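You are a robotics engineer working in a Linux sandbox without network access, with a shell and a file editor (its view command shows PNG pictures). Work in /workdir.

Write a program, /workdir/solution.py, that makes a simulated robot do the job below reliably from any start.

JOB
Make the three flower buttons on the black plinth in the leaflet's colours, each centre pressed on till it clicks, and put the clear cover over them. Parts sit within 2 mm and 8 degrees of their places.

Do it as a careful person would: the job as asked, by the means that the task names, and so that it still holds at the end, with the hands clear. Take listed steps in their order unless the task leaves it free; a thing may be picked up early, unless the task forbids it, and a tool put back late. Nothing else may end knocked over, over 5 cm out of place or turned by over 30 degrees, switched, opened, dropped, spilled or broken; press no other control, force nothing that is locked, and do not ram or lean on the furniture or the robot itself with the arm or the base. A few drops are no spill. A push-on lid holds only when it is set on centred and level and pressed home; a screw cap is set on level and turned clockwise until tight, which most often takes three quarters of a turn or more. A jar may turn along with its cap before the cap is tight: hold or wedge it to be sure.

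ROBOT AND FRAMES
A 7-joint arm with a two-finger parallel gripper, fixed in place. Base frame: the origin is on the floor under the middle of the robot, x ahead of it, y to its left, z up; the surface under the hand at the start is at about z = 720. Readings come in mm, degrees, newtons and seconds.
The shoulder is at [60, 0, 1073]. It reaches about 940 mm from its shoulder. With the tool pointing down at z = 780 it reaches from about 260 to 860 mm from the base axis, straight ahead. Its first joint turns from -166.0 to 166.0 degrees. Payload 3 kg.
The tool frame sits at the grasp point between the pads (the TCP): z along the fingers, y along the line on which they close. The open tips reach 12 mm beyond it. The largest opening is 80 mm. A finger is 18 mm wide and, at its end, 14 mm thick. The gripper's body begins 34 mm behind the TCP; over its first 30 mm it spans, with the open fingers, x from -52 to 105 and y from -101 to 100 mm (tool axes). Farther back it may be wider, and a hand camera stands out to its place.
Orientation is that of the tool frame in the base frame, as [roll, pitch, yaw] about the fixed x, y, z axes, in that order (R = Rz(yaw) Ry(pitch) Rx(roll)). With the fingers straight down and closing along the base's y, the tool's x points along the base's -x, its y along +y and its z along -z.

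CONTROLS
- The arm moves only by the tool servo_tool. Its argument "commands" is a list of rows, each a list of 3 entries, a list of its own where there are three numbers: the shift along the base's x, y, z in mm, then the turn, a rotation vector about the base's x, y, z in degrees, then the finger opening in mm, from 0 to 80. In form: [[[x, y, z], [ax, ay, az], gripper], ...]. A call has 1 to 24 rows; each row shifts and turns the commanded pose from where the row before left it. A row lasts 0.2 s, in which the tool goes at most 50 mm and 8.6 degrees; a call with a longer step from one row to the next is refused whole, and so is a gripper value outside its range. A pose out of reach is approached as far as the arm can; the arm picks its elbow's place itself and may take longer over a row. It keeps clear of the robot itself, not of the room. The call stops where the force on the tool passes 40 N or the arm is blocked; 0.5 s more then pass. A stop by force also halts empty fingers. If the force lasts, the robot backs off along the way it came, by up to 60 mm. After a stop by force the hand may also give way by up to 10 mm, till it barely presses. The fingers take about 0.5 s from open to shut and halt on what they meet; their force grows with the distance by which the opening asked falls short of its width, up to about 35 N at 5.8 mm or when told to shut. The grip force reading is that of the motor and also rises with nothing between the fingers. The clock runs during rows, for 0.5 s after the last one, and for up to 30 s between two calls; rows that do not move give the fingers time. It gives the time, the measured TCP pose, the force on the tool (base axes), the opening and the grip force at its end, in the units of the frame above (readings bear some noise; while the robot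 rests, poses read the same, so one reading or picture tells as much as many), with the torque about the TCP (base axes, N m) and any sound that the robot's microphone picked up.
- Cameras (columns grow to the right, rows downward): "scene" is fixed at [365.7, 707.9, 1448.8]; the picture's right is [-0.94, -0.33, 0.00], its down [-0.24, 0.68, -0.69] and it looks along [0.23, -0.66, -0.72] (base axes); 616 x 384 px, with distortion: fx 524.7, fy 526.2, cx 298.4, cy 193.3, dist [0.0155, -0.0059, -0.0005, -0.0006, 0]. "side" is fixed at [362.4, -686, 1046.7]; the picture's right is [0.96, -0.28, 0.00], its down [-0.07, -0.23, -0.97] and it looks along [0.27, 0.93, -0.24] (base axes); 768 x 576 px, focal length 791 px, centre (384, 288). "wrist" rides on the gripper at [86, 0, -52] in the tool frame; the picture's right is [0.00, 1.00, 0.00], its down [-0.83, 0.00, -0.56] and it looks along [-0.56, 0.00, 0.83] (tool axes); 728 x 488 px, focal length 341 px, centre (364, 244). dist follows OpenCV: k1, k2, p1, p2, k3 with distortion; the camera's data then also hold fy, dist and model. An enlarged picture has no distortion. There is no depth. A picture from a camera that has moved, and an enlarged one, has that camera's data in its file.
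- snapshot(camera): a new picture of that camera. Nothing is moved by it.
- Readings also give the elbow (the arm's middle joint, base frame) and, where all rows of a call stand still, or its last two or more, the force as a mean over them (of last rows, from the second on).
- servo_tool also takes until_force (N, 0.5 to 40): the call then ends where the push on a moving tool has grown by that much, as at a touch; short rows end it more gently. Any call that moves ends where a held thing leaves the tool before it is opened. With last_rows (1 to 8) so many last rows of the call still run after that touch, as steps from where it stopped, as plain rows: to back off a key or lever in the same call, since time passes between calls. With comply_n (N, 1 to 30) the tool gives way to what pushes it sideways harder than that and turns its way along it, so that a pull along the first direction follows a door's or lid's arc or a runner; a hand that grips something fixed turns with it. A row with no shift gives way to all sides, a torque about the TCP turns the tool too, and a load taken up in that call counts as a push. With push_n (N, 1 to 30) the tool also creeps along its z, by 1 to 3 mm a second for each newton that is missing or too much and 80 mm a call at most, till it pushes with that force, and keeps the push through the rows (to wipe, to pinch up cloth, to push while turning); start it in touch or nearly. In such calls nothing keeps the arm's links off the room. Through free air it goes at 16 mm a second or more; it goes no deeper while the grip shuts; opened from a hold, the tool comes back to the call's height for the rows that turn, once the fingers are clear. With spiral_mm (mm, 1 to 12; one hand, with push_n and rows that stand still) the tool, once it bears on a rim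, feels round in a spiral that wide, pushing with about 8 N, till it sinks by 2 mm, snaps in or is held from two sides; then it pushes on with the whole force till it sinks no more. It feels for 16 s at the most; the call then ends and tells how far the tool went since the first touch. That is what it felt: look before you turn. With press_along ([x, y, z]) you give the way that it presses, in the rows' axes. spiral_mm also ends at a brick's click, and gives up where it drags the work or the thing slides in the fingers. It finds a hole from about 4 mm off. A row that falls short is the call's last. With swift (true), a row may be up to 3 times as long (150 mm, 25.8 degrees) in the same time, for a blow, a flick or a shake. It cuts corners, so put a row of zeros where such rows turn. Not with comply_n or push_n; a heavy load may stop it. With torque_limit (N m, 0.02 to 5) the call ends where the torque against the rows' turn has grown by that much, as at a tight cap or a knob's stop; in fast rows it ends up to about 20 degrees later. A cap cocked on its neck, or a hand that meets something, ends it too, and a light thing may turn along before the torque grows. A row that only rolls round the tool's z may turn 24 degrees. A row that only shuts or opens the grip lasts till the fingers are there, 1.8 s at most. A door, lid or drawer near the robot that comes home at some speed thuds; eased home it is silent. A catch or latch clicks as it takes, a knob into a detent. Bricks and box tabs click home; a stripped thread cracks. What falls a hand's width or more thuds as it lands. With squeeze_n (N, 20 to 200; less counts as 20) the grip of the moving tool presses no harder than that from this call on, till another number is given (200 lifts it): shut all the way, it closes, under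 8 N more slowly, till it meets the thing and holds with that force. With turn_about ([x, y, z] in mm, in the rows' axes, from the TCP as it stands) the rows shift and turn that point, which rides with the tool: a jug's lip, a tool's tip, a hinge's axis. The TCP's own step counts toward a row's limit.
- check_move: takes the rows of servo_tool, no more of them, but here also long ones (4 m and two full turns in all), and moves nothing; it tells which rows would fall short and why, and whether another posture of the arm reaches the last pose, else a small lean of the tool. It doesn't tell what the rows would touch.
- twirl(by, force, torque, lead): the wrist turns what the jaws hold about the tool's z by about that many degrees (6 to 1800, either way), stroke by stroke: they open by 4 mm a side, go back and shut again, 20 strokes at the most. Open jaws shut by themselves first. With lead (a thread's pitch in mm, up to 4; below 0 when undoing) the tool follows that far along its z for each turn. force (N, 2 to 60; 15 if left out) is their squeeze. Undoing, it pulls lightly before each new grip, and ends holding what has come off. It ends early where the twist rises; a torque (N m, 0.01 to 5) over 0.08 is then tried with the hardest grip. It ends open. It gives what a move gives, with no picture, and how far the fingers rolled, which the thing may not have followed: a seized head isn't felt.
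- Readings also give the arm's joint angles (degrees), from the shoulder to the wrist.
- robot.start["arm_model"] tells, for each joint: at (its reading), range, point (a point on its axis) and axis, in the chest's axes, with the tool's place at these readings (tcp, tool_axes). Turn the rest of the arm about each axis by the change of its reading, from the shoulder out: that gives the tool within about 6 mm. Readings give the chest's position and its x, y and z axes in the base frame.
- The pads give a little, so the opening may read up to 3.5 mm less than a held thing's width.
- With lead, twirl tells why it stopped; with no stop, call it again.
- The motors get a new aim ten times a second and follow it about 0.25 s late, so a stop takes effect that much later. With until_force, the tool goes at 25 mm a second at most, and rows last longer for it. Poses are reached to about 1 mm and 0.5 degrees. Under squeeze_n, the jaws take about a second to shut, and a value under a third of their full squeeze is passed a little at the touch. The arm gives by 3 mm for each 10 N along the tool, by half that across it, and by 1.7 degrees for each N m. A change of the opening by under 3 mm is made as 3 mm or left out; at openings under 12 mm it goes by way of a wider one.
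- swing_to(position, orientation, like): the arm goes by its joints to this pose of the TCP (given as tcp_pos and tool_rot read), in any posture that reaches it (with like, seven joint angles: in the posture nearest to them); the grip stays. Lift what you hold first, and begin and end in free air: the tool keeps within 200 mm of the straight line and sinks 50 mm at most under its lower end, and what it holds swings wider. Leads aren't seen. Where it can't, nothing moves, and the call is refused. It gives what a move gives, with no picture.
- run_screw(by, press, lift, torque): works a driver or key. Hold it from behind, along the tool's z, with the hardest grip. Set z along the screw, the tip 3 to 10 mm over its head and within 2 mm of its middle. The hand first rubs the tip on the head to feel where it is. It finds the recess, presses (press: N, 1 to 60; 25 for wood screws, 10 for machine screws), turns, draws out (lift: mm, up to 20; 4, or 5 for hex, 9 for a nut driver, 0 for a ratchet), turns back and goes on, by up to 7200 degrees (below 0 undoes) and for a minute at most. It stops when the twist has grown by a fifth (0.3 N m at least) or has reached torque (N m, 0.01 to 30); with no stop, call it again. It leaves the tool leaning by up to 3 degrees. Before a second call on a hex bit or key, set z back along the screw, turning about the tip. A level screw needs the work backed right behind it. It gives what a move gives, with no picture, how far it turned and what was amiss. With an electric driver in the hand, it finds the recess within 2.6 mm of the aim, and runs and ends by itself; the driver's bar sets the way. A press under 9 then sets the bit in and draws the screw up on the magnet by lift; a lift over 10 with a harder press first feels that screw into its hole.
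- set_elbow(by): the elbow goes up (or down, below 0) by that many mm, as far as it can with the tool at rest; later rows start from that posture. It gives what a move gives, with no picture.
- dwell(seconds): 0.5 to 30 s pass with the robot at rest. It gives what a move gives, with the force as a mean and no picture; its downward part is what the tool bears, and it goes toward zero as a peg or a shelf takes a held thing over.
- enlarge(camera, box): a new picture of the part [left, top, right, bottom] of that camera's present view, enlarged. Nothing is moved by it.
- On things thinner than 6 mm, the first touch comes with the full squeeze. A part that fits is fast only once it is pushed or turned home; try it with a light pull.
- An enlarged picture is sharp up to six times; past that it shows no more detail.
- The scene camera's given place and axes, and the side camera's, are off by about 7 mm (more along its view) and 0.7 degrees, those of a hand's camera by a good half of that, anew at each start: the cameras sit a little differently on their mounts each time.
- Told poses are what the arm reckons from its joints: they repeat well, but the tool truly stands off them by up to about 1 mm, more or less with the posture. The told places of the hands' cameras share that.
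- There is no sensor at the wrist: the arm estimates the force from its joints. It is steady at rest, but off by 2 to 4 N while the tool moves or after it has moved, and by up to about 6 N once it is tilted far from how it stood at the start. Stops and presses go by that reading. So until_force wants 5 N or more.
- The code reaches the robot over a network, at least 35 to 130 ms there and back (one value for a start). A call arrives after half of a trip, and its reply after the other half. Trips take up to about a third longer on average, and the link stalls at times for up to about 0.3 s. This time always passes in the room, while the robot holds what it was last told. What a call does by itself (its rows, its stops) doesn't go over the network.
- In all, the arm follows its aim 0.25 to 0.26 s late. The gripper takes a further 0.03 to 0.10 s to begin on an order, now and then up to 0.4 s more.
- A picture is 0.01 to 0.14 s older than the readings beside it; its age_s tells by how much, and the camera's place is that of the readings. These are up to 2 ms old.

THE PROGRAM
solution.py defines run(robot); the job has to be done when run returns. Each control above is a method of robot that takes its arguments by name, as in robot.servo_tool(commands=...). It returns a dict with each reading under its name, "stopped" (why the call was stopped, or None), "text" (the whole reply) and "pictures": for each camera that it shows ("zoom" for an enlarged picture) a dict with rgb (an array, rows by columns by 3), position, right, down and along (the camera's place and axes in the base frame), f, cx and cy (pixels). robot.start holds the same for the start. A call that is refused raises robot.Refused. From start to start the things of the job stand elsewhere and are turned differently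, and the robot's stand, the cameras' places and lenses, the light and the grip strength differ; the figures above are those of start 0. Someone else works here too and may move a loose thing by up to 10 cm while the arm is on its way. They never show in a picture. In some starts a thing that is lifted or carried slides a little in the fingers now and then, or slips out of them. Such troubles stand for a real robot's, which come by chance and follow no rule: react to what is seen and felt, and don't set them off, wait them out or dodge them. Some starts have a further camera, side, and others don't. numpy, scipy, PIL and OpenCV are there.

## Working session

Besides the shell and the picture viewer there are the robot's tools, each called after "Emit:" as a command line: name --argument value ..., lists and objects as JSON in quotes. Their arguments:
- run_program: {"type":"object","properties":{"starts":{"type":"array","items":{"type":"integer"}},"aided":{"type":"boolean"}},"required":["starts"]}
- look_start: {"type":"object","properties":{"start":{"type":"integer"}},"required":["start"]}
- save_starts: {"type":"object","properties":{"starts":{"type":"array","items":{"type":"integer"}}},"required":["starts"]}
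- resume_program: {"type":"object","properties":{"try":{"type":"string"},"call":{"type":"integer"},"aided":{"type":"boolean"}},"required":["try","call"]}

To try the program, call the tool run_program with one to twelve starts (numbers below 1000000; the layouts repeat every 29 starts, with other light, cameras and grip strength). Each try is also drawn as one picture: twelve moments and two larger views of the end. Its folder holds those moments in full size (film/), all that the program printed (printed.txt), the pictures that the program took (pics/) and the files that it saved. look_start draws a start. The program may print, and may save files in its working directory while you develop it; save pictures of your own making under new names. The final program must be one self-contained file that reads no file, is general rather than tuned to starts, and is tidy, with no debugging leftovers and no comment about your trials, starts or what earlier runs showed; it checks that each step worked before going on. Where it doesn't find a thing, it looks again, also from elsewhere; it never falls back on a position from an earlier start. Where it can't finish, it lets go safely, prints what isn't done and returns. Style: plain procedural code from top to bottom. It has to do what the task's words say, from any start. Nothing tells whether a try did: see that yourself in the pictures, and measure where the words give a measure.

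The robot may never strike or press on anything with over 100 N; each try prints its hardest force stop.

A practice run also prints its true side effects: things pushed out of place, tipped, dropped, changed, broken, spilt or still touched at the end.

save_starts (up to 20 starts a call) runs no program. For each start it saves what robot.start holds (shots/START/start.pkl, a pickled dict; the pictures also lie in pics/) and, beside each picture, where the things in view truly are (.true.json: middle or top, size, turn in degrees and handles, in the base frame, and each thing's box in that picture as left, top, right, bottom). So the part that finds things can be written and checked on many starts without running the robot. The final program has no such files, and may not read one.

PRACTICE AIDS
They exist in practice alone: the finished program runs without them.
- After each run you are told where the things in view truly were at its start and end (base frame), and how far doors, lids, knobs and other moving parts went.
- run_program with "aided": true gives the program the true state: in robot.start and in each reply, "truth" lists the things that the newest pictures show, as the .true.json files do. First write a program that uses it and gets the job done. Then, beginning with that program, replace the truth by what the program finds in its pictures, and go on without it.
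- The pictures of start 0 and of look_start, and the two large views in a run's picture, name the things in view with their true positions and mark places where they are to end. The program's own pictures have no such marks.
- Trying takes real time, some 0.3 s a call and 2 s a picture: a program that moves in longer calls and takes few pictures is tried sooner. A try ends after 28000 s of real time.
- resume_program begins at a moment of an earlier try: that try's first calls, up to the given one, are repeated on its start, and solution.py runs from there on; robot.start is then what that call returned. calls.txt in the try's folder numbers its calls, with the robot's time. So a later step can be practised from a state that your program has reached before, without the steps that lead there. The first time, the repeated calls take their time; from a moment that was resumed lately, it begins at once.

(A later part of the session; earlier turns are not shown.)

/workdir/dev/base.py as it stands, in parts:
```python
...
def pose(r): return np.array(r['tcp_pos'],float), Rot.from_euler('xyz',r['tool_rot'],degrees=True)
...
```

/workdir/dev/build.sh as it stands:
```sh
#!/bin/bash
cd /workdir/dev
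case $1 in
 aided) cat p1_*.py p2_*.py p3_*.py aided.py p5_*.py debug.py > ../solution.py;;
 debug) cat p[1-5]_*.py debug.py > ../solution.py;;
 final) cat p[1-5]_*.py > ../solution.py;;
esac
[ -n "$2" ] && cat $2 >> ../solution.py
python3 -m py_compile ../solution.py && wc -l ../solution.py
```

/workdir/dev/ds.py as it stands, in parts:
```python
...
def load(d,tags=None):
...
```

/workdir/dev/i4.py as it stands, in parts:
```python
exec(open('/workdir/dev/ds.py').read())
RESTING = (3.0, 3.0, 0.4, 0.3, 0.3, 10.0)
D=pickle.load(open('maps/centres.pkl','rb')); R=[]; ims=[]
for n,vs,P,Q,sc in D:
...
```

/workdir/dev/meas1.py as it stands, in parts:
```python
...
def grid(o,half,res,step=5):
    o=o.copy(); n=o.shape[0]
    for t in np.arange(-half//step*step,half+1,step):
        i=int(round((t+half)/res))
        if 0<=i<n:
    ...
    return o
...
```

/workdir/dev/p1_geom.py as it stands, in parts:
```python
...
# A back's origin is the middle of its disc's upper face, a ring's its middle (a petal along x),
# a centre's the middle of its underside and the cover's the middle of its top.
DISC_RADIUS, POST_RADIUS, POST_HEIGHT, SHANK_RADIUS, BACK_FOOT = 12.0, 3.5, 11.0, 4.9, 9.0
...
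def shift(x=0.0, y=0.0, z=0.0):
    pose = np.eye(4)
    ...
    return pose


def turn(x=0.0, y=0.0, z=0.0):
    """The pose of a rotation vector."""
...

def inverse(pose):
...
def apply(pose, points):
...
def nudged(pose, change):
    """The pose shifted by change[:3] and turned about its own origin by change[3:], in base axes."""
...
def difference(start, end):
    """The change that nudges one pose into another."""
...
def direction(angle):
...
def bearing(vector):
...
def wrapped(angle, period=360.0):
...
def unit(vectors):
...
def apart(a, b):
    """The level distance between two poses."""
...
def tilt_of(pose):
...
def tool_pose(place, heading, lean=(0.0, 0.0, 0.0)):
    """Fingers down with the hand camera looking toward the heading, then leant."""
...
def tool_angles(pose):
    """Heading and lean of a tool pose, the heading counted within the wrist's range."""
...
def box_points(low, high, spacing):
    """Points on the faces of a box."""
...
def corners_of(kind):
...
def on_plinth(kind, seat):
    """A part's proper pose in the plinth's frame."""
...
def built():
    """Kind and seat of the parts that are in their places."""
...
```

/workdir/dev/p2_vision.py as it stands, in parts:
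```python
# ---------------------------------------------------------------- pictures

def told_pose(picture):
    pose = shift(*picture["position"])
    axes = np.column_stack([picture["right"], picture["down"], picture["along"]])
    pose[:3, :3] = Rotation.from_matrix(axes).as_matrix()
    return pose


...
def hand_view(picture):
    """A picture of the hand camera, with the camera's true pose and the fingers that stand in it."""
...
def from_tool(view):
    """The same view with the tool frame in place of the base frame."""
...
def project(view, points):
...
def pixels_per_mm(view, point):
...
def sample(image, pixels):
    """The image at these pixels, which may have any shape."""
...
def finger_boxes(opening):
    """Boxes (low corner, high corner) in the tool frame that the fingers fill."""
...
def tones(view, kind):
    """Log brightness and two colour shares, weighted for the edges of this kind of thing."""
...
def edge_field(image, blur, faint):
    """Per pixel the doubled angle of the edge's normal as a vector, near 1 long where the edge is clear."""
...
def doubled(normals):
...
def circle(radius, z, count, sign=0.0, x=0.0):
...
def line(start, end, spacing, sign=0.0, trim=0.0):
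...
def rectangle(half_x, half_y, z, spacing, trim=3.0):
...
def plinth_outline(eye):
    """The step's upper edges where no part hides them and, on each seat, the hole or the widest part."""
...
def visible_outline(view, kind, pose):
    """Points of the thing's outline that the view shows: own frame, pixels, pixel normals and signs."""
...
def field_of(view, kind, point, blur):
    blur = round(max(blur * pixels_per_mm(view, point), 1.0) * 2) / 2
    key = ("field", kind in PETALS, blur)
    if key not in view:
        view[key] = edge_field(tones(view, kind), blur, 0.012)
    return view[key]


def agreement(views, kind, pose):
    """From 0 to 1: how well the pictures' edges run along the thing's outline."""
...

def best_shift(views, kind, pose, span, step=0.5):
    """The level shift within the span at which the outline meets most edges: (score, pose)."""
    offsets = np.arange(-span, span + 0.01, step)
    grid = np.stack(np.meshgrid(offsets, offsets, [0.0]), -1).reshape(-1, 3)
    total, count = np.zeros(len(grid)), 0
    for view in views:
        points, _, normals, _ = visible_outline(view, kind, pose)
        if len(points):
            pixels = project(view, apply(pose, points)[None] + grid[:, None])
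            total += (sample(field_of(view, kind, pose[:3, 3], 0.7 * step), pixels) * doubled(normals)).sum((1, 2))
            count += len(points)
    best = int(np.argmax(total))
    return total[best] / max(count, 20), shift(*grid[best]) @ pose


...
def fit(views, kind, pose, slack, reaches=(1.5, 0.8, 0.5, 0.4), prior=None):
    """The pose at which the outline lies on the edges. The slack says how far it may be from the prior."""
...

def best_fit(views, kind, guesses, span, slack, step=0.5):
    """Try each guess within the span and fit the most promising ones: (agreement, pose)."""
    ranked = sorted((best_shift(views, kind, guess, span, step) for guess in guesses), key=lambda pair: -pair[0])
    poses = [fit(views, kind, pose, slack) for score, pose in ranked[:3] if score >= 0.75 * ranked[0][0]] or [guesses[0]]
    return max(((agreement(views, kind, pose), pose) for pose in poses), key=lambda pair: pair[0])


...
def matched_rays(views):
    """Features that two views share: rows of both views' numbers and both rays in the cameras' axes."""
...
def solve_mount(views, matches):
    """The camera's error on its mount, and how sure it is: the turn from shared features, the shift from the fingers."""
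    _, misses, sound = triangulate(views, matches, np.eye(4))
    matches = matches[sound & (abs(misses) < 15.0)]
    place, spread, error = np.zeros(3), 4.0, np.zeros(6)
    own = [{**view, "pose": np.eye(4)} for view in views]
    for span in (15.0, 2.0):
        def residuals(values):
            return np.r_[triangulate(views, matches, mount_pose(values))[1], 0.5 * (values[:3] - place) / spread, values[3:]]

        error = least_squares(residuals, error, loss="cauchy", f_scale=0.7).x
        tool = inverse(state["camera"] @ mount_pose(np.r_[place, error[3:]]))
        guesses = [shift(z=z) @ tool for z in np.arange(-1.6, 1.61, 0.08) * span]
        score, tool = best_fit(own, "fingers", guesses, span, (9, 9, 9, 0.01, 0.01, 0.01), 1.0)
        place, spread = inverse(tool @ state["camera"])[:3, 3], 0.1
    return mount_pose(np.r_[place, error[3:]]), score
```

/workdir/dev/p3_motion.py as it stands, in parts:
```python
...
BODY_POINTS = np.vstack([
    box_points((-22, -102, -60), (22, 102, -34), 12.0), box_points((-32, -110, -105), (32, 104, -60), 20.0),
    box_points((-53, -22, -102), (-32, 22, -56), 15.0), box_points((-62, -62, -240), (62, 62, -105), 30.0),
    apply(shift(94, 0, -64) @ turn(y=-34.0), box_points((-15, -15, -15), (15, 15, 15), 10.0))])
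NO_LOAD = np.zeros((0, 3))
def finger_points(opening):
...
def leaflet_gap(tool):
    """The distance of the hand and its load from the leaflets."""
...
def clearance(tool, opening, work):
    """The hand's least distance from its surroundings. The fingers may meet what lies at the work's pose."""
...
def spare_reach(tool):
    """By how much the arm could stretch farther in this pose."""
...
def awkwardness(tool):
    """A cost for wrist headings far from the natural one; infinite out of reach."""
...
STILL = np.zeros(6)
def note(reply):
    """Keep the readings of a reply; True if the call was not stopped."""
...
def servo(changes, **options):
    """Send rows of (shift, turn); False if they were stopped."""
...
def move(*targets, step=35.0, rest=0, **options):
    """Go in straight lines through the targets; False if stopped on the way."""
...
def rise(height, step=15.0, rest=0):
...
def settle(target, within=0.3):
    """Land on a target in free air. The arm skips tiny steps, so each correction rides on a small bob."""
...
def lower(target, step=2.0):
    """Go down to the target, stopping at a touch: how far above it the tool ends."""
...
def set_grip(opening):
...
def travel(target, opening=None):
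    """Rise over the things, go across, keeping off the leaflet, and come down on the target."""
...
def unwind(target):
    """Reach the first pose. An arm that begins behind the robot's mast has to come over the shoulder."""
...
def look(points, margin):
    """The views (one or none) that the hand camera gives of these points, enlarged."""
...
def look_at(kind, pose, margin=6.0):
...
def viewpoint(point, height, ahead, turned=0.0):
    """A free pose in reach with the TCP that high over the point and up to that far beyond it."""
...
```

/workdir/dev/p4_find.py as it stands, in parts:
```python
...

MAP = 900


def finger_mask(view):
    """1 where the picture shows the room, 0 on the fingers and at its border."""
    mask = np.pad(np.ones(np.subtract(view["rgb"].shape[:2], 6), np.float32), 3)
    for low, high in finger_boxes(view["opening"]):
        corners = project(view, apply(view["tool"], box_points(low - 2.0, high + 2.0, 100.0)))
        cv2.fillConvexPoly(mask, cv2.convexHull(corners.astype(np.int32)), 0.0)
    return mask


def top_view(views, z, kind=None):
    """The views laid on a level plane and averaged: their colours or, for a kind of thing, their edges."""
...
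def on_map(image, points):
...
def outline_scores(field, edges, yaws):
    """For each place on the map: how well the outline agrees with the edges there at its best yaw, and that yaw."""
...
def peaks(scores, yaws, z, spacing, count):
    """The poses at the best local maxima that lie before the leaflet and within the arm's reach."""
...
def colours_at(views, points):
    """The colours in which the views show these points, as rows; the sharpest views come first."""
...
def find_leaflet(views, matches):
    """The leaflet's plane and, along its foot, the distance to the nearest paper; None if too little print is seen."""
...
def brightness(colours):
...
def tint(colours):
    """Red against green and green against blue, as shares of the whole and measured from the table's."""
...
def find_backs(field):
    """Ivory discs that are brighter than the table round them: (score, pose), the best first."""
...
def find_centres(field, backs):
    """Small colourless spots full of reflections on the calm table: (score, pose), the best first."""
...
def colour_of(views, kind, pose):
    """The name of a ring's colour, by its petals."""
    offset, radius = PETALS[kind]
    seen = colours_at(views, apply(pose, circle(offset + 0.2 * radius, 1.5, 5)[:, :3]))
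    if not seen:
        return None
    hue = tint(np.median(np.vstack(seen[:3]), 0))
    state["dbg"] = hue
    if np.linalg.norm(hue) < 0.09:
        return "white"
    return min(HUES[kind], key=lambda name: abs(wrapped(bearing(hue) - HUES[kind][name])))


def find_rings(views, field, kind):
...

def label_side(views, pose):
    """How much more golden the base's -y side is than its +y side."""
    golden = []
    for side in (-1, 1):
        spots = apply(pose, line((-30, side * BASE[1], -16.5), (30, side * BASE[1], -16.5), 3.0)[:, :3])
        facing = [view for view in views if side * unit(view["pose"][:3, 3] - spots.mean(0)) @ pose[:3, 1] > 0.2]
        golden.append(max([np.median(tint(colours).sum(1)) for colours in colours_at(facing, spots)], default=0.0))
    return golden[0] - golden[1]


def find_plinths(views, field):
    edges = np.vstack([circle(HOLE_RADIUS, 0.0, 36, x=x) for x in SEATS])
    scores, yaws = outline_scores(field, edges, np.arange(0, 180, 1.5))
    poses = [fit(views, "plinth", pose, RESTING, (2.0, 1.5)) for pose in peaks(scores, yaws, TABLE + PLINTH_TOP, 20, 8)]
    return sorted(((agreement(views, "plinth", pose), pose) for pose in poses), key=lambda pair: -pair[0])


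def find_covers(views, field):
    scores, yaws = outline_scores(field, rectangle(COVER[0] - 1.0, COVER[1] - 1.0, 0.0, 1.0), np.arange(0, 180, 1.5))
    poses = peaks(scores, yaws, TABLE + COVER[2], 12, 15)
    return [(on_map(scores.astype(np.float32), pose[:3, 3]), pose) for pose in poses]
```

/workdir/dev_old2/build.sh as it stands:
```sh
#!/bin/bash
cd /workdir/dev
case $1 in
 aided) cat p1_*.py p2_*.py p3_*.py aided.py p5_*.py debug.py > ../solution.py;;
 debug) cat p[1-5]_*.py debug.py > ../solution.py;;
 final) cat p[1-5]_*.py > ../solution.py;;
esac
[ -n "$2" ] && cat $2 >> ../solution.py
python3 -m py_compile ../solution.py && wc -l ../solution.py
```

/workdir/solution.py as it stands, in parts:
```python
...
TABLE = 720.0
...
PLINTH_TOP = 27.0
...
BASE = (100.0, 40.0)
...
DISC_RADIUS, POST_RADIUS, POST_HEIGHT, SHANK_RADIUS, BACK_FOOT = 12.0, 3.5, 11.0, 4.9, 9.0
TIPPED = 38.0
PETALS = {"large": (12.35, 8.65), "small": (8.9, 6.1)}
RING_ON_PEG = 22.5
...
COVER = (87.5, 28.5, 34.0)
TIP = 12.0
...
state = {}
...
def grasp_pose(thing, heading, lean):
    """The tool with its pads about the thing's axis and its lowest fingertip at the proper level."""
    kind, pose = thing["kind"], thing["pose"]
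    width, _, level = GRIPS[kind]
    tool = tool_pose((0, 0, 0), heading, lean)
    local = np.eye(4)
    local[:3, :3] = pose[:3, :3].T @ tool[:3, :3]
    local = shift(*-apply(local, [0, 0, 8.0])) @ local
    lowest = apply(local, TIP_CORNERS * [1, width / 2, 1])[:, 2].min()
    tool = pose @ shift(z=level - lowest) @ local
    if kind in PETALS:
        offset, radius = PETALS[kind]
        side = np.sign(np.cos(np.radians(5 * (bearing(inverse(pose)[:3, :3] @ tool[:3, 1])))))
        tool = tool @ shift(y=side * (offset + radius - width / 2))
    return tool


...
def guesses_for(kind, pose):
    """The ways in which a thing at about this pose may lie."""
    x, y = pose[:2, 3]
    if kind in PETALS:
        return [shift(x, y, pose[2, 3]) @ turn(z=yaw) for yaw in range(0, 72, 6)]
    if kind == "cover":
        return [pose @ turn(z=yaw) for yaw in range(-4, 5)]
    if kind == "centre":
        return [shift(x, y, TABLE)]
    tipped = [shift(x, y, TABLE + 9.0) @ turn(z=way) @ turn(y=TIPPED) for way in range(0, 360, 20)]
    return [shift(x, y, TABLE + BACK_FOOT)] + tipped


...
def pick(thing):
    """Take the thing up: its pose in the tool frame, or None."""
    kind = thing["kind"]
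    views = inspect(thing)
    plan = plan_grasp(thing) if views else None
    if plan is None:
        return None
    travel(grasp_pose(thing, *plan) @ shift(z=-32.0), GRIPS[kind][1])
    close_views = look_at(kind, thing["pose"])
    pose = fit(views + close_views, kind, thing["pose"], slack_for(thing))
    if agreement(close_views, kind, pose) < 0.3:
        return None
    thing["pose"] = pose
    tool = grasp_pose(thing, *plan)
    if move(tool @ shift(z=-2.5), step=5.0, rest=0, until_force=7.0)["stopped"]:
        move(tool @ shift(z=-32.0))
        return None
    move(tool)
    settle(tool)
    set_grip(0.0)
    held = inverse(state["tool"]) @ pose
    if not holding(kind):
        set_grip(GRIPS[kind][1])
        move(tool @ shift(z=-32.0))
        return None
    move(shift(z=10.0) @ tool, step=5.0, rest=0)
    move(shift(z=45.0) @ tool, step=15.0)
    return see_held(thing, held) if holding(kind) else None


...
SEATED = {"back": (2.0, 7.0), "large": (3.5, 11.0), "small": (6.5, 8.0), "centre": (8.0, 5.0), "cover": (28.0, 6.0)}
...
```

View /workdir/dev/m.png

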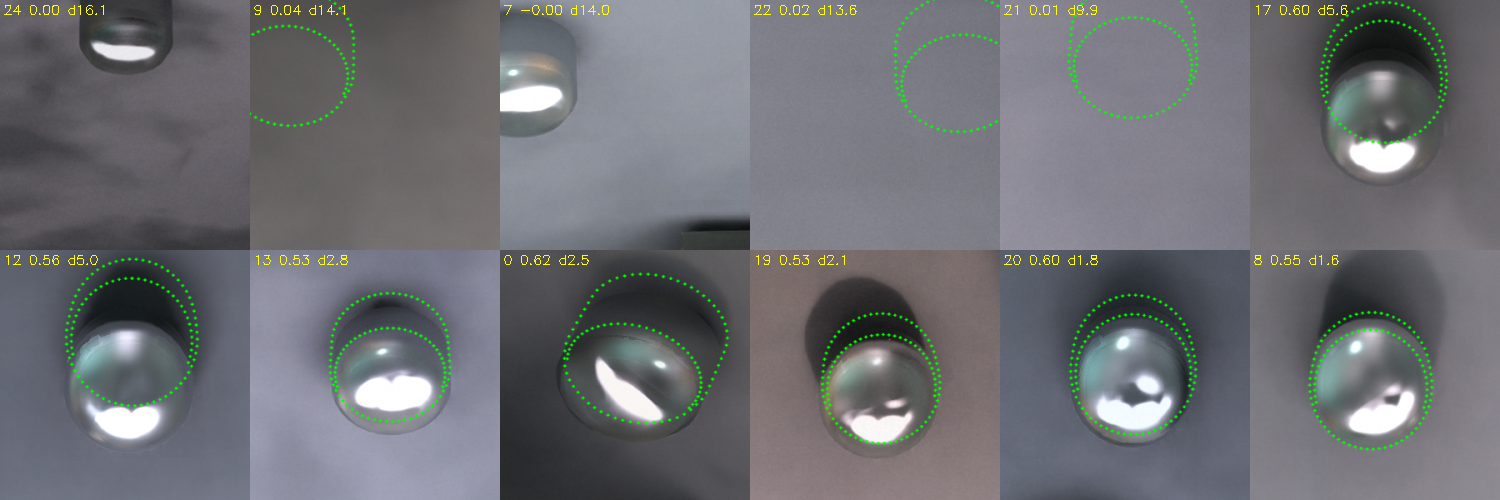

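```bash
cd /workdir/dev && cat > i5.py <<'E'
exec(open('/workdir/dev/ds.py').read())
RESTING = (3.0, 3.0, 0.4, 0.3, 0.3, 10.0)
D=pickle.load(open('maps/centres.pkl','rb'))
def run(hp,faint,step,neg,off=1.2):
    global field_of
    def field_of(view, kind, point, blur):
        s=pixels_per_mm(view, point); blur = round(max(blur * s, 1.0) * 2) / 2
        key=('f',blur,hp,faint)
        if key not in view:
            t=tones(view,kind)
            if hp: t=t-cv2.GaussianBlur(t,(0,0),hp*s)
            view[key]=edge_field(t,blur,faint)
        return view[key]
    def coarse(views,pose,span):
        o=np.arange(-span,span+.01,step); grid=np.stack(np.meshgrid(o,o,[0.]),-1).reshape(-1,3); tot=0
        for v in views:
            pts,px,nr,sg=visible_outline(v,'centre',pose)
            if not len(pts): continue
            F=field_of(v,'centre',pose[:3,3],.7*step); p=project(v,apply(pose,pts)[None]+grid[:,None])
            tot=tot+(sample(F,p)*doubled(nr)).sum(2).mean(1)
            if neg:
                k=sg==0; out=nr[k]*np.sign(((px[k]-px[k].mean(0))*nr[k]).sum(1))[:,None]
                tot=tot-neg*(sample(F,p[:,k]+out*off*pixels_per_mm(v,pose[:3,3]))*doubled(nr[k])).sum(2).mean(1)
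        i=np.argmax(tot); return np.max(tot),shift(*grid[i])@pose
    R=[]
    for n,vs,P,Q,sc in D:
        f=[coarse([v],P,7) for v in vs]; g=[fit([v],'centre',x[1],RESTING,(.5,.4)) for v,x in zip(vs,f)]
        ok=f[1][0]>.12 and n not in(24,7)
        R.append((f[0][0],apart(f[0][1],P),apart(g[0],P),apart(f[0][1],f[1][1]) if ok else .4,apart(*g) if ok else .4))
        for v in vs:
            for k in [k for k in v if k=='tones' or isinstance(k,tuple)]: del v[k]
    R=np.array(R); print(hp,faint,step,neg,off,'score',np.percentile(R[:,0],[0,50]),'vs truth',np.percentile(R[:,2],[50,90,100]),'views coarse',np.percentile(R[:,3],[50,90,95,100]),'fit',np.percentile(R[:,4],[50,90,95,100]))
for a in ((0,.012,.5,0),(0,.012,.5,.7),(0,.012,.3,.7,.9),(.3,.004,.25,0),(.3,.004,.25,.7,.9),(.5,.006,.3,.7,1.2)): run(*a)
E
time python3 i5.py
```

```text
0 0.012 0.5 0 1.2 score [0.61 0.76] vs truth [0.94 2.   5.92] views coarse [1.   2.06 2.24 6.58] fit [1.03 1.9  2.35 6.25]
0 0.012 0.5 0.7 1.2 score [0.34 0.52] vs truth [0.97 2.11 7.09] views coarse [1.12 3.81 4.7  9.3 ] fit [1.14 3.82 4.94 9.3 ]
0 0.012 0.3 0.7 0.9 score [0.39 0.53] vs truth [0.77 1.83 6.5 ] views coarse [0.95 1.77 2.22 8.76] fit [0.86 1.57 2.15 8.85]
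0.3 0.004 0.25 0 1.2 score [0.47 0.66] vs truth [0.75 1.4  2.25] views coarse [0.79 1.35 1.56 2.02] fit [0.75 1.27 1.44 1.81]
0.3 0.004 0.25 0.7 0.9 score [0.37 0.55] vs truth [0.76 1.43 3.28] views coarse [0.9  1.65 1.88 7.43] fit [0.81 1.51 1.74 7.19]
0.5 0.006 0.3 0.7 1.2 score [0.46 0.59] vs truth [0.76 1.52 4.79] views coarse [1.08 1.81 2.12 7.26] fit [0.9  1.63 1.91 7.03]
real	1m16.834s
user	1m6.669s
sys	0m5.020s
```

```bash
cd /workdir/dev && sed -i 's/^for a in ((0,.012.*/for a in ((.2,.003,.2,0),(.2,.005,.25,0),(.3,.007,.25,0),(.3,.004,.2,0)): run(*a)/' i5.py && time python3 i5.py
```

```text
0.2 0.003 0.2 0 1.2 score [0.42 0.61] vs truth [0.75 1.42 3.24] views coarse [0.8  1.28 1.41 2.01] fit [0.75 1.3  1.5  1.8 ]
0.2 0.005 0.25 0 1.2 score [0.37 0.54] vs truth [0.74 1.4  2.25] views coarse [0.79 1.43 1.59 1.77] fit [0.77 1.3  1.49 1.85]
0.3 0.007 0.25 0 1.2 score [0.42 0.59] vs truth [0.74 1.36 2.25] views coarse [0.75 1.26 1.5  2.02] fit [0.75 1.26 1.44 1.85]
0.3 0.004 0.2 0 1.2 score [0.45 0.66] vs truth [0.75 1.37 2.26] views coarse [0.82 1.36 1.5  2.01] fit [0.78 1.36 1.53 1.8 ]
real	0m51.694s
user	0m48.976s
sys	0m3.526s
```

```bash
cd /workdir/dev && python3 - <<'E'
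def sub(f,a,b,n=1):
    s=open(f).read(); assert a in s,(f,a); open(f,'w').write(s.replace(a,b,n))
sub('p2_vision.py','''    blur = round(max(blur * pixels_per_mm(view, point), 1.0) * 2) / 2
    key = ("field", kind in PETALS, blur)
    if key not in view:
        view[key] = edge_field(tones(view, kind), blur, 0.012)
    return view[key]
''','''    """The view's edges. For the shiny centres only sharp ones count, since their shadows are stronger than they."""
    scale = pixels_per_mm(view, point)
    blur = round(max(blur * scale, 1.0) * 2) / 2
    if (kind, blur) not in view:
        image = tones(view, kind)
        if kind == "centre":
            image = 2.4 * (image - cv2.GaussianBlur(image, (0, 0), max(0.3 * scale, 1.5)))
        view[kind, blur] = edge_field(image, blur, 0.012)
    return view[kind, blur]
''')
sub('p2_vision.py','''def best_fit(views, kind, guesses, span, slack, step=0.5):
    """Try each guess within the span and fit the most promising ones: (agreement, pose)."""
''','''def best_fit(views, kind, guesses, span, slack):
    """Try each guess within the span and fit the most promising ones: (agreement, pose)."""
    step = {"centre": 0.25, "back": 0.4, "post": 0.2, "fingers": 1.0}.get(kind, 0.5)
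    reaches = (min(3.0 * step, 1.5), min(1.6 * step, 0.8), 0.5, 0.4)
''')
sub('p2_vision.py','poses = [fit(views, kind, pose, slack) for','poses = [fit(views, kind, pose, slack, reaches) for')
sub('p2_vision.py','(9, 9, 9, 0.01, 0.01, 0.01), 1.0)','(9, 9, 9, 0.01, 0.01, 0.01))')
sub('p2_vision.py','def best_shift(views, kind, pose, span, step=0.5):','def best_shift(views, kind, pose, span, step):')
sub('p4_find.py','    state["dbg"] = hue\n','')
sub('p4_find.py','MAP = 900\n','MAP = 900\nRESTING = (3.0, 3.0, 0.4, 0.3, 0.3, 10.0)\n')
sub('p4_find.py','''    """1 where the picture shows the room, 0 on the fingers and at its border."""
    mask = np.pad(np.ones(np.subtract(view["rgb"].shape[:2], 6), np.float32), 3)
    for low, high in finger_boxes(view["opening"]):
        corners = project(view, apply(view["tool"], box_points(low - 2.0, high + 2.0, 100.0)))
        cv2.fillConvexPoly(mask, cv2.convexHull(corners.astype(np.int32)), 0.0)
''','''    """1 where the picture shows the room, 0 on the fingers, on a small load and at its border."""
    mask = np.pad(np.ones(np.subtract(view["rgb"].shape[:2], 6), np.float32), 3)
    solids = [box_points(low - 2.0, high + 2.0, 100.0) for low, high in finger_boxes(view["opening"])]
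    for corners in solids + [view["load"]] * bool(0 < abs(view["load"]).max(initial=0) < 60):
        cv2.fillConvexPoly(mask, cv2.convexHull(project(view, apply(view["tool"], corners)).astype(np.int32)), 0.0)
''')
s=open('p4_find.py').read()
a=s.index('def label_side')
s=s[:a]+'''def label_side(views, pose):
    """Above 0 where the golden label is on the base's -y side, below 0 where it is on the other."""
    golden = []
    for side in (-1, 1):
        spots = apply(pose, line((-30, side * BASE[1], -16.5), (30, side * BASE[1], -16.5), 3.0)[:, :3])
        facing = [view for view in views if side * unit(view["pose"][:3, 3] - spots.mean(0)) @ pose[:3, 1] > 0.2]
        golden.append(max([np.median(tint(colours).sum(1)) - 0.11 for colours in colours_at(facing, spots)], default=0.0))
    return golden[0] - golden[1]


def find_plinths(views, field):
    edges = plinth_outline(np.array([0, 0, 1000.0]))
    scores, yaws = outline_scores(field, edges[abs(edges[:, 2]) + (abs(edges[:, 1]) < 7.0) * (abs(edges[:, 0]) < 80.0) > 0], np.arange(0, 360, 1.5))
    poses = [fit(views, "plinth", pose, RESTING, (2.0, 1.5)) for pose in peaks(scores, yaws, TABLE + PLINTH_TOP, 20, 8)]
    return sorted(((agreement(views, "plinth", pose), pose) for pose in poses), key=lambda pair: -pair[0])


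def find_covers(field):
    scores, yaws = outline_scores(field, rectangle(COVER[0] - 1.0, COVER[1] - 1.0, 0.0, 1.0), np.arange(0, 180, 1.5))
    poses = peaks(scores, yaws, TABLE + COVER[2], 12, 15)
    return [(float(on_map(scores.astype(np.float32), pose[:3, 3])), pose) for pose in poses if apart(pose, state["plinth"]) > 50.0]


# ---------------------------------------------------------------- the survey of the table

# Poses to look from: bearing against the table's middle, distance, height and heading against the bearing.
SWEEPS = (((-22, 470, 990, 0), (0, 470, 990, 0), (24, 470, 990, 0), (20, 690, 960, 0), (0, 690, 960, 0), (-20, 690, 960, 0)),
          ((-28, 500, 960, 20), (-5, 430, 960, -10), (28, 500, 960, -20), (26, 710, 930, -15), (9, 720, 930, 10),
           (-8, 720, 930, -10), (-26, 710, 930, 15)))


def sweep_poses():
    stops = [(bearing(state["middle"]) + turned, *rest) for turned, *rest in SWEEPS[state["sweeps"] % len(SWEEPS)]]
    return [tool_pose(radius * direction(angle) + [0, 0, z], angle + heading) for angle, radius, z, heading in stops]


def sweep():
    """Pictures of the whole table, each with the tool's reading; every other sweep takes them from elsewhere."""
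    views = []
    for pose in sweep_poses():
        while leaflet_gap(pose) < 20.0:
            pose = shift(*-10.0 * direction(bearing(pose[:3, 3]))) @ pose
        travel(pose, 80.0)
        views.append({**hand_view(state["robot"].snapshot(camera="wrist")["pictures"]["wrist"]), "read": state["tool"]})
    state["sweeps"] += 1
    return views


def calibrate():
    """Learn from a sweep, or from two if need be, how the camera sits and where the leaflet stands: the views."""
    views = []
    for _ in SWEEPS:
        views += sweep()
        offsets = [difference(state["camera"], inverse(view["read"]) @ view["told"]) for view in views]
        state["camera"] = nudged(state["camera"], np.mean(offsets, 0))
        matches = matched_rays(views)
        state["mount"], score = solve_mount(views, matches)
        for view in views:
            view.update(tool=view["told"] @ inverse(state["camera"]), pose=view["told"] @ state["mount"])
        state["leaflet"] = find_leaflet(views, matches)
        if score > 0.6 and state["leaflet"] is not None:
            break
    return views


def map_table(views):
    """Map the table's colours, and how much each place looks like something other than bare table."""
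    state["colours"], state["table tint"] = top_view(views, TABLE + 7.0), 0.0
    state["table tint"] = np.median(tint(state["colours"][250:-250, 250:-250]).reshape(-1, 2), 0)
    light = brightness(state["colours"])
    lighter = light - cv2.medianBlur(np.uint8(36.0 * light), 121) / 36.0
    odd = np.maximum(np.linalg.norm(tint(state["colours"]), axis=2) / 0.1, lighter / 0.5)
    state["clutter"] = cv2.GaussianBlur(np.float32(np.clip(1.5 * odd - 0.5, 0.0, 1.0)), (0, 0), 2.5)


def misses_at(kind, pose):
    """How often a thing of this kind was looked for there in vain."""
    return sum(kind == other and apart(pose, place) < 10.0 for other, place in state["misses"])


def likeliest(kind, found):
    """The poses of the finds, best first, without the parts already seated."""
    seated = [state["plinth"] @ on_plinth(*part) for part in built()] if kind != "plinth" else []
    ranked = sorted(found, key=lambda pair: -pair[0] * 0.6 ** misses_at(kind, pair[1]))
    return [pose for _, pose in ranked if all(apart(pose, part) > 22.0 for part in seated)]


def survey(views=None):
    """Look over the whole table for the plinth and for the parts that are still to be used."""
    views = views or sweep()
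    map_table(views)
    plinths = likeliest("plinth", find_plinths(views, top_view(views, TABLE + PLINTH_TOP + 2.0 * bool(built()), "plinth")))
    if plinths and not (state["plinth checked"] and agreement(views, "plinth", state["plinth"]) > 0.5):
        state.update({"plinth": plinths[0], "plinth checked": False})
    wanted = [step[:2] for step in STEPS[state["done"] + bool(len(state["load"])):]]
    field = top_view(views, TABLE + RING_ON_PEG, "large")
    found = {("back", None): likeliest("back", find_backs(top_view(views, TABLE + BACK_FOOT, "back")))[:wanted.count(("back", None))],
             ("cover", None): likeliest("cover", find_covers(top_view(views, TABLE + COVER[2], "cover")))}
    found["centre", None] = likeliest("centre", find_centres(top_view(views, TABLE + 5.0, "centre"), found["back", None]))
    for kind in {kind for kind, _ in wanted} & set(PETALS):
        for pose in likeliest(kind, find_rings(views, field, kind)):
            found.setdefault((kind, colour_of(views, kind, pose)), []).append(pose)
    state["things"] = [{"kind": kind, "colour": colour, "pose": found[kind, colour].pop(0)}
                       for kind, colour in wanted if found.get((kind, colour))]


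'''
open('p4_find.py','w').write(s)
E
cat > p5_job.py <<'E'
# ---------------------------------------------------------------- looking closely

LEAST_AGREEMENT = {"back": 0.55, "large": 0.5, "small": 0.5, "centre": 0.3, "cover": 0.4, "plinth": 0.45}
OTHER_SIDES = (0.0, 60.0, -50.0, 120.0)


def guesses_for(kind, pose):
    """The ways in which a thing at about this pose may lie."""
    place = shift(*pose[:3, 3])
    if kind in PETALS:
        return [place @ turn(z=yaw) for yaw in range(0, 72, 6)]
    if kind == "back":
        return [place] + [place @ turn(z=way) @ turn(y=TIPPED) for way in range(0, 360, 20)]
    return [place] if kind == "centre" else [pose @ turn(z=yaw) for yaw in range(-3, 4)]


def slack_for(pose):
    return (3.0, 3.0, 1.0, 8.0, 8.0, 8.0) if tilt_of(pose) > 10.0 else RESTING


def inspect(thing):
    """Look at the thing from above and fit it there: the views, or none if it is not in its place."""
    kind, pose = thing["kind"], thing["pose"]
    turned = OTHER_SIDES[misses_at(kind, pose) % len(OTHER_SIDES)]
    travel(viewpoint(pose[:3, 3], 130.0 if kind == "cover" else 85.0, 50.0, turned), 80.0)
    views = look_at(kind, pose, 16.0)
    pose = best_fit(views, kind, guesses_for(kind, pose), 12.0 if kind == "centre" else 7.0, RESTING)[1]
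    pose = fit(views, kind, pose, slack_for(pose), (0.8, 0.5, 0.4))
    if agreement(views, kind, pose) < LEAST_AGREEMENT[kind] or (kind in PETALS and colour_of(views, kind, pose) != thing["colour"]):
        return []
    thing["pose"] = pose
    return views


def locate(kind, colour):
    """Find a loose part of this kind, surveying the table anew where need be: the thing and close views of it."""
    for _ in range(6):
        thing = next((thing for thing in state["things"] if (thing["kind"], thing["colour"]) == (kind, colour)), None)
        if thing:
            views = inspect(thing)
            if views:
                return thing, views
            state["misses"].append((kind, thing["pose"]))
        survey()
    return None, []


def check_plinth():
    """Make sure of the plinth's place and, by its label, of which way round it stands."""
    for _ in range(5):
        if state["plinth checked"]:
            return True
        pose, views = state["plinth"], []
        for side in (-1, 1):
            spot = apply(pose, [0, side * 105.0, 0])
            travel(viewpoint(spot, 100.0, 86.0, bearing(-side * pose[:3, 1]) - bearing(spot)), 80.0)
            views += look_at("plinth", pose, 10.0)
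        pose = best_fit(views, "plinth", guesses_for("plinth", pose), 6.0, RESTING)[1]
        label = label_side(views, pose)
        if min((agreement([view], "plinth", pose) for view in views), default=0.0) > LEAST_AGREEMENT["plinth"] and abs(label) > 0.04:
            state.update({"plinth": pose @ turn(z=180.0 * (label < 0)), "plinth checked": True})
        else:
            state["misses"].append(("plinth", state["plinth"]))
            survey()
    return state["plinth checked"]


# ---------------------------------------------------------------- picking up

# Per kind: the width between the pads, the opening to come in with, and the fingertips' level in its frame.
GRIPS = {"back": (7.0, 15.0, 1.3), "large": (39.7, 50.0, -3.5), "small": (28.3, 38.0, -2.6),
         "centre": (15.0, 22.0, 1.3), "cover": (57.0, 70.0, -10.0)}
TIP_CORNERS = np.array([(x, y, z) for y in (-1, 1) for x, z in ((-9, 7), (-5, TIP), (5, TIP), (9, 7))], float)
HOVER = 32.0


def lowest_tip(tool, kind):
    return apply(tool, TIP_CORNERS * [1, GRIPS[kind][0] / 2, 1])[:, 2].min()


def grasp_pose(thing, heading, pitch):
    """The tool with its pads about the thing's axis and its lowest fingertip at the proper level."""
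    kind, pose = thing["kind"], thing["pose"]
    width, _, level = GRIPS[kind]
    if kind == "cover":
        heading += wrapped(bearing(pose[:3, 0]) - heading, 180.0)
    local = np.eye(4)
    local[:3, :3] = pose[:3, :3].T @ tool_pose((0, 0, 0), heading, pitch * direction(heading + 90.0))[:3, :3]
    local = local @ shift(-12.0 * (kind == "cover"), 0, -8.0) @ shift(24.0 * (kind == "cover"))
    if kind in PETALS:
        offset, radius = PETALS[kind]
        level -= 3.0 * np.sin(np.radians(abs(pitch)))
        local = local @ shift(y=np.sign(np.cos(np.radians(5 * bearing(local[:3, 1])))) * (offset + radius - width / 2))
    return pose @ shift(z=level - lowest_tip(local, kind)) @ local


def grasp_options(thing):
    yaw = bearing(thing["pose"][:3, 0])
    if thing["kind"] == "cover":
        return [(yaw, 0.0), (yaw + 180.0, 0.0)]
    headings = yaw + 18.0 + 36.0 * np.arange(10) if thing["kind"] in PETALS else np.arange(0.0, 360.0, 7.5)
    return [(heading, pitch) for heading in headings for pitch in np.arange(-35.0, 36.0, 5.0)]


def clutter_cost(tool, opening, thing):
    """A cost for low parts of the hand over anything but bare table."""
    cost = 0.0
    for points, weight in ((BODY_POINTS, 8.0), (finger_points(opening), 12.0 * (thing["kind"] in ("back", "centre")))):
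        points = apply(tool, points)
        low = np.clip((TABLE + 36.0 - points[:, 2]) / 15.0, 0.0, 1.0) * (np.hypot(*(points - thing["pose"][:3, 3])[:, :2].T) > 18.0)
        over = low * on_map(state["clutter"], points)
        cost += weight * (0.5 * over.max() + over.sum() / (low.sum() + 1.0))
    return cost


def plan_grasp(thing):
    """The best heading and pitch to take the thing with, or None."""
    opening, options = GRIPS[thing["kind"]][1], []
    for plan in grasp_options(thing):
        tool = grasp_pose(thing, *plan)
        askew = np.degrees(np.arcsin(abs(tool[:3, :2].T @ thing["pose"][:3, 2])))
        blocked = sum(apart(tool, other) < 25.0 and abs(wrapped(plan[0] - tool_angles(other)[0], 180.0)) < 20.0 for other in state["blocked"])
        options.append((awkwardness(tool) + askew[0] / 3.0 + askew[1] / 2.0 + 8.0 * blocked, plan, tool))
    best = (np.inf, None)
    for cost, plan, tool in sorted(options, key=lambda option: option[0]):
        if cost < best[0] and leaflet_gap(tool) > 5.0:
            gap = clearance(tool, opening, thing["pose"])
            cost += 2.0 * max(5.0 - gap, 0.0) + 30.0 * (gap < 0.5) + clutter_cost(tool, opening, thing)
            best = min(best, (cost, plan), key=lambda pair: pair[0])
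    return best[1]


def draw_nearer(thing):
    """Slide the cover toward the robot with the fingertips on its top, till the hand has room to take it."""
    pose = thing["pose"]
    inward = -np.sign(pose[:3, 1] @ pose[:3, 3]) * unit(pose[:3, 1] * [1, 1, 0])
    distance = 8.0 + next((d for d in range(5, 80, 5) if plan_grasp({**thing, "pose": shift(*d * inward) @ pose})), 80.0)
    options = []
    for heading, sign in ((bearing(-inward), -1.0), (bearing(inward), 1.0)):
        for pitch in np.arange(0.0, 26.0, 5.0):
            tool = tool_pose((0, 0, 0), heading, sign * pitch * direction(heading + 90.0))
            tool = shift(*pose[:3, 3] - [0, 0, lowest_tip(tool, "cover")] - apply(tool, [0, 0, TIP]) * [1, 1, 0]) @ tool
            options.append((awkwardness(tool) + pitch / 5.0 + 2.0 * max(10.0 - clearance(tool, 80.0, pose), 0.0), tool))
    cost, tool = min(options, key=lambda option: option[0])
    if np.isfinite(cost) and travel(shift(z=HOVER) @ tool, 80.0):
        if agreement(look_at("cover", pose), "cover", pose) > 0.15 and move(shift(z=5.0) @ tool, step=10.0) and lower(shift(z=-5.0) @ tool, 1.0) > 1.0:
            move(shift(*distance * inward) @ state["tool"], step=3.0, push_n=8.0, press_along=[0.0, 0.0, -1.0])
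            thing["pose"] = shift(*distance * inward) @ pose
        rise(HOVER)


def holding(kind):
    return GRIPS[kind][0] - 5.5 < state["opening"] < GRIPS[kind][0] + 3.5


def let_go(kind):
    set_grip(GRIPS[kind][0] + 7.0)
    state["load"] = NO_LOAD


def pick(thing, views):
    """Take the thing up: its pose in the tool frame, or None."""
    kind, plan = thing["kind"], plan_grasp(thing)
    if plan is None:
        if kind == "cover":
            draw_nearer(thing)
        return None
    if not travel(shift(z=HOVER) @ grasp_pose(thing, *plan), GRIPS[kind][1]):
        state["blocked"].append(grasp_pose(thing, *plan))
        return None
    close_views = look_at(kind, thing["pose"])
    pose = best_fit(close_views, kind, [thing["pose"]], 2.0, slack_for(thing["pose"]))[1]
    pose = fit(views + close_views, kind, pose, slack_for(pose), (0.8, 0.5, 0.4), thing["pose"])
    if agreement(close_views, kind, pose) < 0.6 * LEAST_AGREEMENT[kind]:
        return None
    thing["pose"] = pose
    tool = grasp_pose(thing, *plan)
    settle(shift(z=HOVER) @ tool, 0.5)
    if lower(tool, 5.0) > 1.2:
        state["blocked"].append(tool)
        rise(HOVER)
        return None
    set_grip(0.0)
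    held = inverse(state["tool"]) @ pose
    if holding(kind):
        state["load"] = apply(held, corners_of(kind))
        if rise(12.0, 4.0) and holding(kind):
            state["things"] = [other for other in state["things"] if other is not thing]
            return held
    let_go(kind)
    rise(HOVER)
    return None


# ---------------------------------------------------------------- setting down

# Per kind: how far over its seat it first meets its guide, and the height over the plinth of what lies under the fingers.
ENTRY = {"back": 7.0, "large": 11.0, "small": 8.0, "centre": 5.0, "cover": 6.0}
FLOOR = {"back": 2.0, "large": 0.0, "small": 5.0, "centre": 8.0, "cover": -6.0}
IN_HAND = (1.5, 1.5, 1.5, 4.0, 6.0, 4.0)


def plan_seat(kind, held, seat):
    """Of the turns in which the part is rightly seated, the one that suits the hand best."""
    costs = {}
    for yaw in range(0, 360, {"large": 72, "small": 72, "cover": 180}.get(kind, 10)):
        goal = state["plinth"] @ on_plinth(kind, seat) @ turn(z=yaw)
        tool = goal @ inverse(held)
        costs[yaw] = awkwardness(tool) + 2.0 * max(6.0 - clearance(tool, GRIPS[kind][0] + 7.0, goal), 0.0)
    return min(costs, key=costs.get)


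def see_held(kind, held):
    """Look at the part in the fingers: its pose in the tool frame, or None if it is not seen there."""
    views = [from_tool(view) for view in look_at(kind, state["tool"] @ held, 8.0)]
    pitch = bearing(-held[2::-2, 2])
    guesses = [shift(*held[:3, 3]) @ turn(y=angle) @ shift(*-held[:3, 3]) @ held for angle in {0.0, -pitch / 2, -pitch}]
    pose = best_fit(views, kind, guesses, 4.0, IN_HAND)[1]
    return pose if agreement(views, kind, pose) > 0.6 * LEAST_AGREEMENT[kind] else None


def see_seat(kind, seat):
    """Look at the plinth and the seat's post: the pose that the part is to take, or None if the plinth is gone."""
    views = look_at("plinth", state["plinth"], 2.0)
    pose = best_fit(views, "plinth", [state["plinth"]], 3.0, (2.0, 2.0, 0.4, 0.1, 0.1, 1.0))[1]
    if agreement(views, "plinth", pose) < LEAST_AGREEMENT["plinth"]:
        return None
    goal = pose @ on_plinth(kind, seat)
    if kind not in ("back", "cover"):
        post = pose @ on_plinth("back", seat)
        views = look(apply(post, [[0, 0, 8.0]]), 12.0)
        found = best_fit(views, "post", [post], 1.0, (0.5, 0.5, 0.05, 0.1, 0.1, 0.1))[1]
        if agreement(views, "post", found) > 0.4:
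            goal[:2, 3] = found[:2, 3]
    return goal


def press_home():
    """Push the centre down till it clicks, then take the push off again: whether it clicked."""
    clicks = state["clicks"]
    for _ in range(8):
        if state["force"][2] > (12.0 if state["clicks"] > clicks else 28.0) or not servo([np.array([0, 0, -1.5, 0, 0, 0])]):
            break
    return state["clicks"] > clicks


def insert(kind, goal, held, feeling):
    """Lower the part onto its seat: whether it went home."""
    tool = goal @ inverse(held)
    above = shift(z=ENTRY[kind] + 3.0) @ tool
    tool = shift(z=max(goal[2, 3] - SEATED[kind] + FLOOR[kind] + 0.7 - lowest_tip(tool, kind), 0.0)) @ tool
    if not move(above, step=10.0):
        return False
    settle(above, 0.25)
    clicks, short = state["clicks"], lower(tool)
    if short > 3.5 and feeling:
        servo([STILL] * 3, push_n=8.0, spiral_mm=3.0, press_along=[0.0, 0.0, -1.0])
        short = state["tool"][2, 3] - tool[2, 3]
    if kind == "centre":
        return short < 4.5 and (press_home() or state["clicks"] > clicks)
    return short < 2.5


def sits_right(thing, goal):
    """Look at the part that was set down: whether it lies in its place."""
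    kind = thing["kind"]
    views = look_at(kind, goal)
    turns = range(-36, 36, 6) if kind in PETALS else [0]
    pose = best_fit(views, kind, [goal @ turn(z=yaw) for yaw in turns], 3.0, (1.0, 1.0, 0.3, 1.0, 1.0, 5.0))[1]
    thing["pose"], miss = pose, difference(goal, pose)
    return (agreement(views, kind, pose) > 0.6 * LEAST_AGREEMENT[kind] and np.hypot(*miss[:2]) < 2.0
            and (kind not in PETALS or abs(miss[5]) < 6.0))


def put_back(thing, held):
    """Set the part down where it was taken."""
    tool = thing["pose"] @ inverse(held)
    if holding(thing["kind"]) and travel(shift(z=20.0) @ tool):
        lower(tool)
    let_go(thing["kind"])
    rise(HOVER)


def place(thing, held, seat):
    """Carry the part to its seat and set it there: whether it sits right."""
    kind, tries = thing["kind"], 0
    for _ in range(7):
        if not holding(kind) or not check_plinth():
            break
        spin = turn(z=plan_seat(kind, held, seat))
        hover = shift(z=ENTRY[kind] + (30.0 if kind == "cover" else 20.0)) @ state["plinth"] @ on_plinth(kind, seat) @ spin
        if not travel(hover @ inverse(held)) or not holding(kind):
            continue
        goal = see_seat(kind, seat)
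        if goal is None:
            state["plinth checked"] = False
            survey()
            continue
        seen = see_held(kind, held)
        held = held if seen is None else seen
        if insert(kind, goal @ spin, held, tries > 0):
            let_go(kind)
            rise(HOVER, 10.0, 2)
            if sits_right(thing, goal):
                return True
            state["things"].insert(0, thing)
            return False
        tries += 1
        rise(ENTRY[kind] + 10.0, 4.0)
    put_back(thing, held)
    return False


# ---------------------------------------------------------------- the job

def begin(robot):
    """Take stock of the robot, learn how its hand camera sits and survey the table."""
    wrist, scene = (robot.start["pictures"][camera] for camera in ("wrist", "scene"))
    state.clear()
    state.update({"robot": robot, "clicks": 0, "grip": 80.0, "load": NO_LOAD, "mount": np.eye(4), "leaflet": None, "sweeps": 0,
                  "done": 0, "things": [], "misses": [], "blocked": [], "plinth checked": False})
    note(robot.start)
    state["camera"] = inverse(state["tool"]) @ told_pose(wrist)
    state["lens"] = {"f": wrist["f"], "middle": np.array([wrist["cx"], wrist["cy"]]), "size": wrist["rgb"].shape[1::-1]}
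    along = np.array(scene["along"])
    state["middle"] = scene["position"] + along * (TABLE - scene["position"][2]) / along[2]
    state["corner"] = np.round(state["middle"][:2]) - MAP // 2
    unwind(sweep_poses()[0])
    survey(calibrate())


def add_part(kind, colour, seat):
    """Do one step of the leaflet: whether it is done."""
    for _ in range(6):
        thing, views = locate(kind, colour) if check_plinth() else (None, [])
        if thing is None:
            return False
        held = pick(thing, views)
        if held is not None and place(thing, held, seat):
            return True
    return False


def run(robot):
    begin(robot)
    while state["done"] < len(STEPS) and add_part(*STEPS[state["done"]]):
        state["done"] += 1
    travel(viewpoint(520.0 * direction(bearing(state["tool"][:3, 3])), TABLE + 220.0, 0.0), 80.0)
    for kind, colour, seat in STEPS[state["done"]:]:
        print("Not done:", "the cover" if kind == "cover" else f"button {seat + 1}: {kind}" + (f" {colour} ring" if colour else ""))
E
cat > debug.py <<'E'


# ======== development logging
import time as _time
np.set_printoptions(precision=2, suppress=True, linewidth=200)
_log = {"calls": 0, "ims": [], "t": 0}
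def _show(p): return None if p is None else '%s yaw %.1f tilt %.1f' % (p[:3, 3], bearing(p[:3, 0]), tilt_of(p))
def _say(*a):
    with open("log.txt", "a") as f: print('[%d %.0fs]' % (_log["calls"], _log["t"]), *a, file=f)
class _Spy:
    def __init__(s, r): s._r = r; s.start = r.start; s.Refused = r.Refused
    def __getattr__(s, n):
        def f(**k):
            out = getattr(s._r, n)(**k); _log["calls"] += 1; _log["t"] = out.get("t", _log["t"]) if isinstance(out, dict) else _log["t"]
            if isinstance(out, dict) and out.get("truth"): _log.setdefault("truths", []).append((_log["calls"], out["truth"]))
            if n == "servo_tool":
                lines = [l for l in out["text"].split("\n") if l.split(":")[0] not in ("t","tcp_pos","tool_rot","ft_force","moment","opening","finger_force","joint angles","elbow","chest position","chest axes") and not l.startswith("joints allow")]
                _say('   servo', len(k["commands"]), {a: b for a, b in k.items() if a != "commands"} or '', 'g%.0f' % k["commands"][-1][2], out["tcp_pos"], out["tool_rot"], 'F', out["ft_force"], 'o', out["opening"], *['!! ' + l for l in lines])
            if n in ("swing_to", "check_move"): _say('   ' + n, out.get("tcp_pos"), out.get("joint angles"), out["text"][:100] if n == "check_move" else out["stopped"])
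            return out
        return f
def _wrap(name, after):
    inner = globals()[name]
    def f(*a, **k):
        out = inner(*a, **k); after(out, *a, **k); return out
    globals()[name] = f
def _agreed(out, views, kind, pose):
    import sys
    who = sys._getframe(2).f_code.co_name
    if who == "<genexpr>": who = sys._getframe(3).f_code.co_name
    if who in ("<genexpr>", "<listcomp>", "best_fit", "find_rings", "find_plinths") or not views: return
    _say('agree', who, kind, '%.2f' % out, _show(pose), '| tool', _show(inverse(views[-1]["tool"]) @ pose), 'pic', views[-1].get("n"))
    _log.setdefault("fits", []).append((who, kind, out, pose, [v.get("n") for v in views]))
    im = views[-1]["rgb"].copy()
    for u in visible_outline(views[-1], kind, pose)[1]: cv2.circle(im, tuple(np.round(u * 16).astype(int).tolist()), 26, (0, 255, 0), -1, cv2.LINE_AA, 4)
    im = cv2.resize(im, (485, 325), interpolation=cv2.INTER_AREA)
    cv2.putText(im, '%d %s %s %.2f' % (_log["calls"], who, kind, out), (3, 34), 0, 0.5, (255, 255, 0), 1)
    cv2.imwrite('fit_%04d_%d_%s_%s.jpg' % (_log["calls"], len(_log["ims"]), who, kind), im[:, :, ::-1]); _log["ims"].append(0)
def _viewed(out, picture):
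    out["n"] = _log["calls"]
    _log.setdefault("views", {})[_log["calls"]] = {**{k: out[k] for k in ("told", "pose", "f", "middle", "tool", "opening", "load")}, "done": state["done"]}
def _surveyed(out, *a):
    _say('SURVEY plinth', _show(state.get("plinth")), state["plinth checked"], [(t["kind"][0] + (t["colour"] or "")[:1], *np.round(t["pose"][:2, 3]).astype(int).tolist()) for t in state["things"]])
    im = np.hstack([state["colours"].astype(np.uint8), np.uint8(state["clutter"][..., None] * [255, 255, 255])])
    for t in state["things"] + [{"kind": "plinth", "colour": "", "pose": state["plinth"]}]:
        c = np.int32(t["pose"][:2, 3] - state["corner"]).tolist(); cv2.circle(im, c, 24, (0, 255, 0), 1); cv2.putText(im, t["kind"] + (t["colour"] or ""), (c[0] + 24, c[1]), 0, 0.4, (255, 255, 0), 1)
    cv2.imwrite('map_%04d.jpg' % _log["calls"], im[:, :, ::-1])
_wrap("agreement", _agreed)
_wrap("hand_view", _viewed)
_wrap("survey", _surveyed)
_wrap("label_side", lambda out, *a: _say('label %.2f' % out))
_wrap("solve_mount", lambda out, v, m: _say('mount', difference(np.eye(4), out[0]), 'score %.2f' % out[1]))
_wrap("plan_grasp", lambda out, t: _say('plan', t["kind"], _show(t["pose"]), out and np.array(out), out and 'gap %.1f reach %.1f clutter %.1f' % (clearance(grasp_pose(t, *out[:2]), GRIPS[t["kind"]][1], t["pose"]), spare_reach(grasp_pose(t, *out[:2])), clutter_cost(grasp_pose(t, *out[:2]), GRIPS[t["kind"]][1], t))))
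_wrap("pick", lambda out, t, v: _say('PICK', t["kind"], t.get("colour"), _show(out)))
_wrap("insert", lambda out, k, g, h, f: _say('INSERT', k, out, 'off', (state["tool"] @ h)[:3, 3] - g[:3, 3], 'F', state["force"]))
_wrap("place", lambda out, t, h, s: _say('PLACE', t["kind"], t.get("colour"), s, out, 'in plinth', _show(inverse(state["plinth"]) @ t["pose"])))
_run = run
def run(robot):
    import pickle
    try: _run(_Spy(robot))
    finally:
        _say('END done', state.get("done"), 'cpu %.0f' % _time.process_time())
        pickle.dump({"views": _log.get("views"), "truths": _log.get("truths"), "fits": _log.get("fits"), **{k: state.get(k) for k in ("mount", "leaflet", "camera", "middle", "plinth")}}, open("log.pkl", "wb"))
E
python3 - <<'E'
s=open('/workdir/dev/p5_job.py').read()
s=s.replace('''    local = local @ shift(-12.0 * (kind == "cover"), 0, -8.0) @ shift(24.0 * (kind == "cover"))
''','''    local = local @ shift(12.0 * (kind == "cover"), 0, -8.0)
''')
open('/workdir/dev/p5_job.py','w').write(s)
E
./build.sh debug
```

```text
1440 ../solution.py
```

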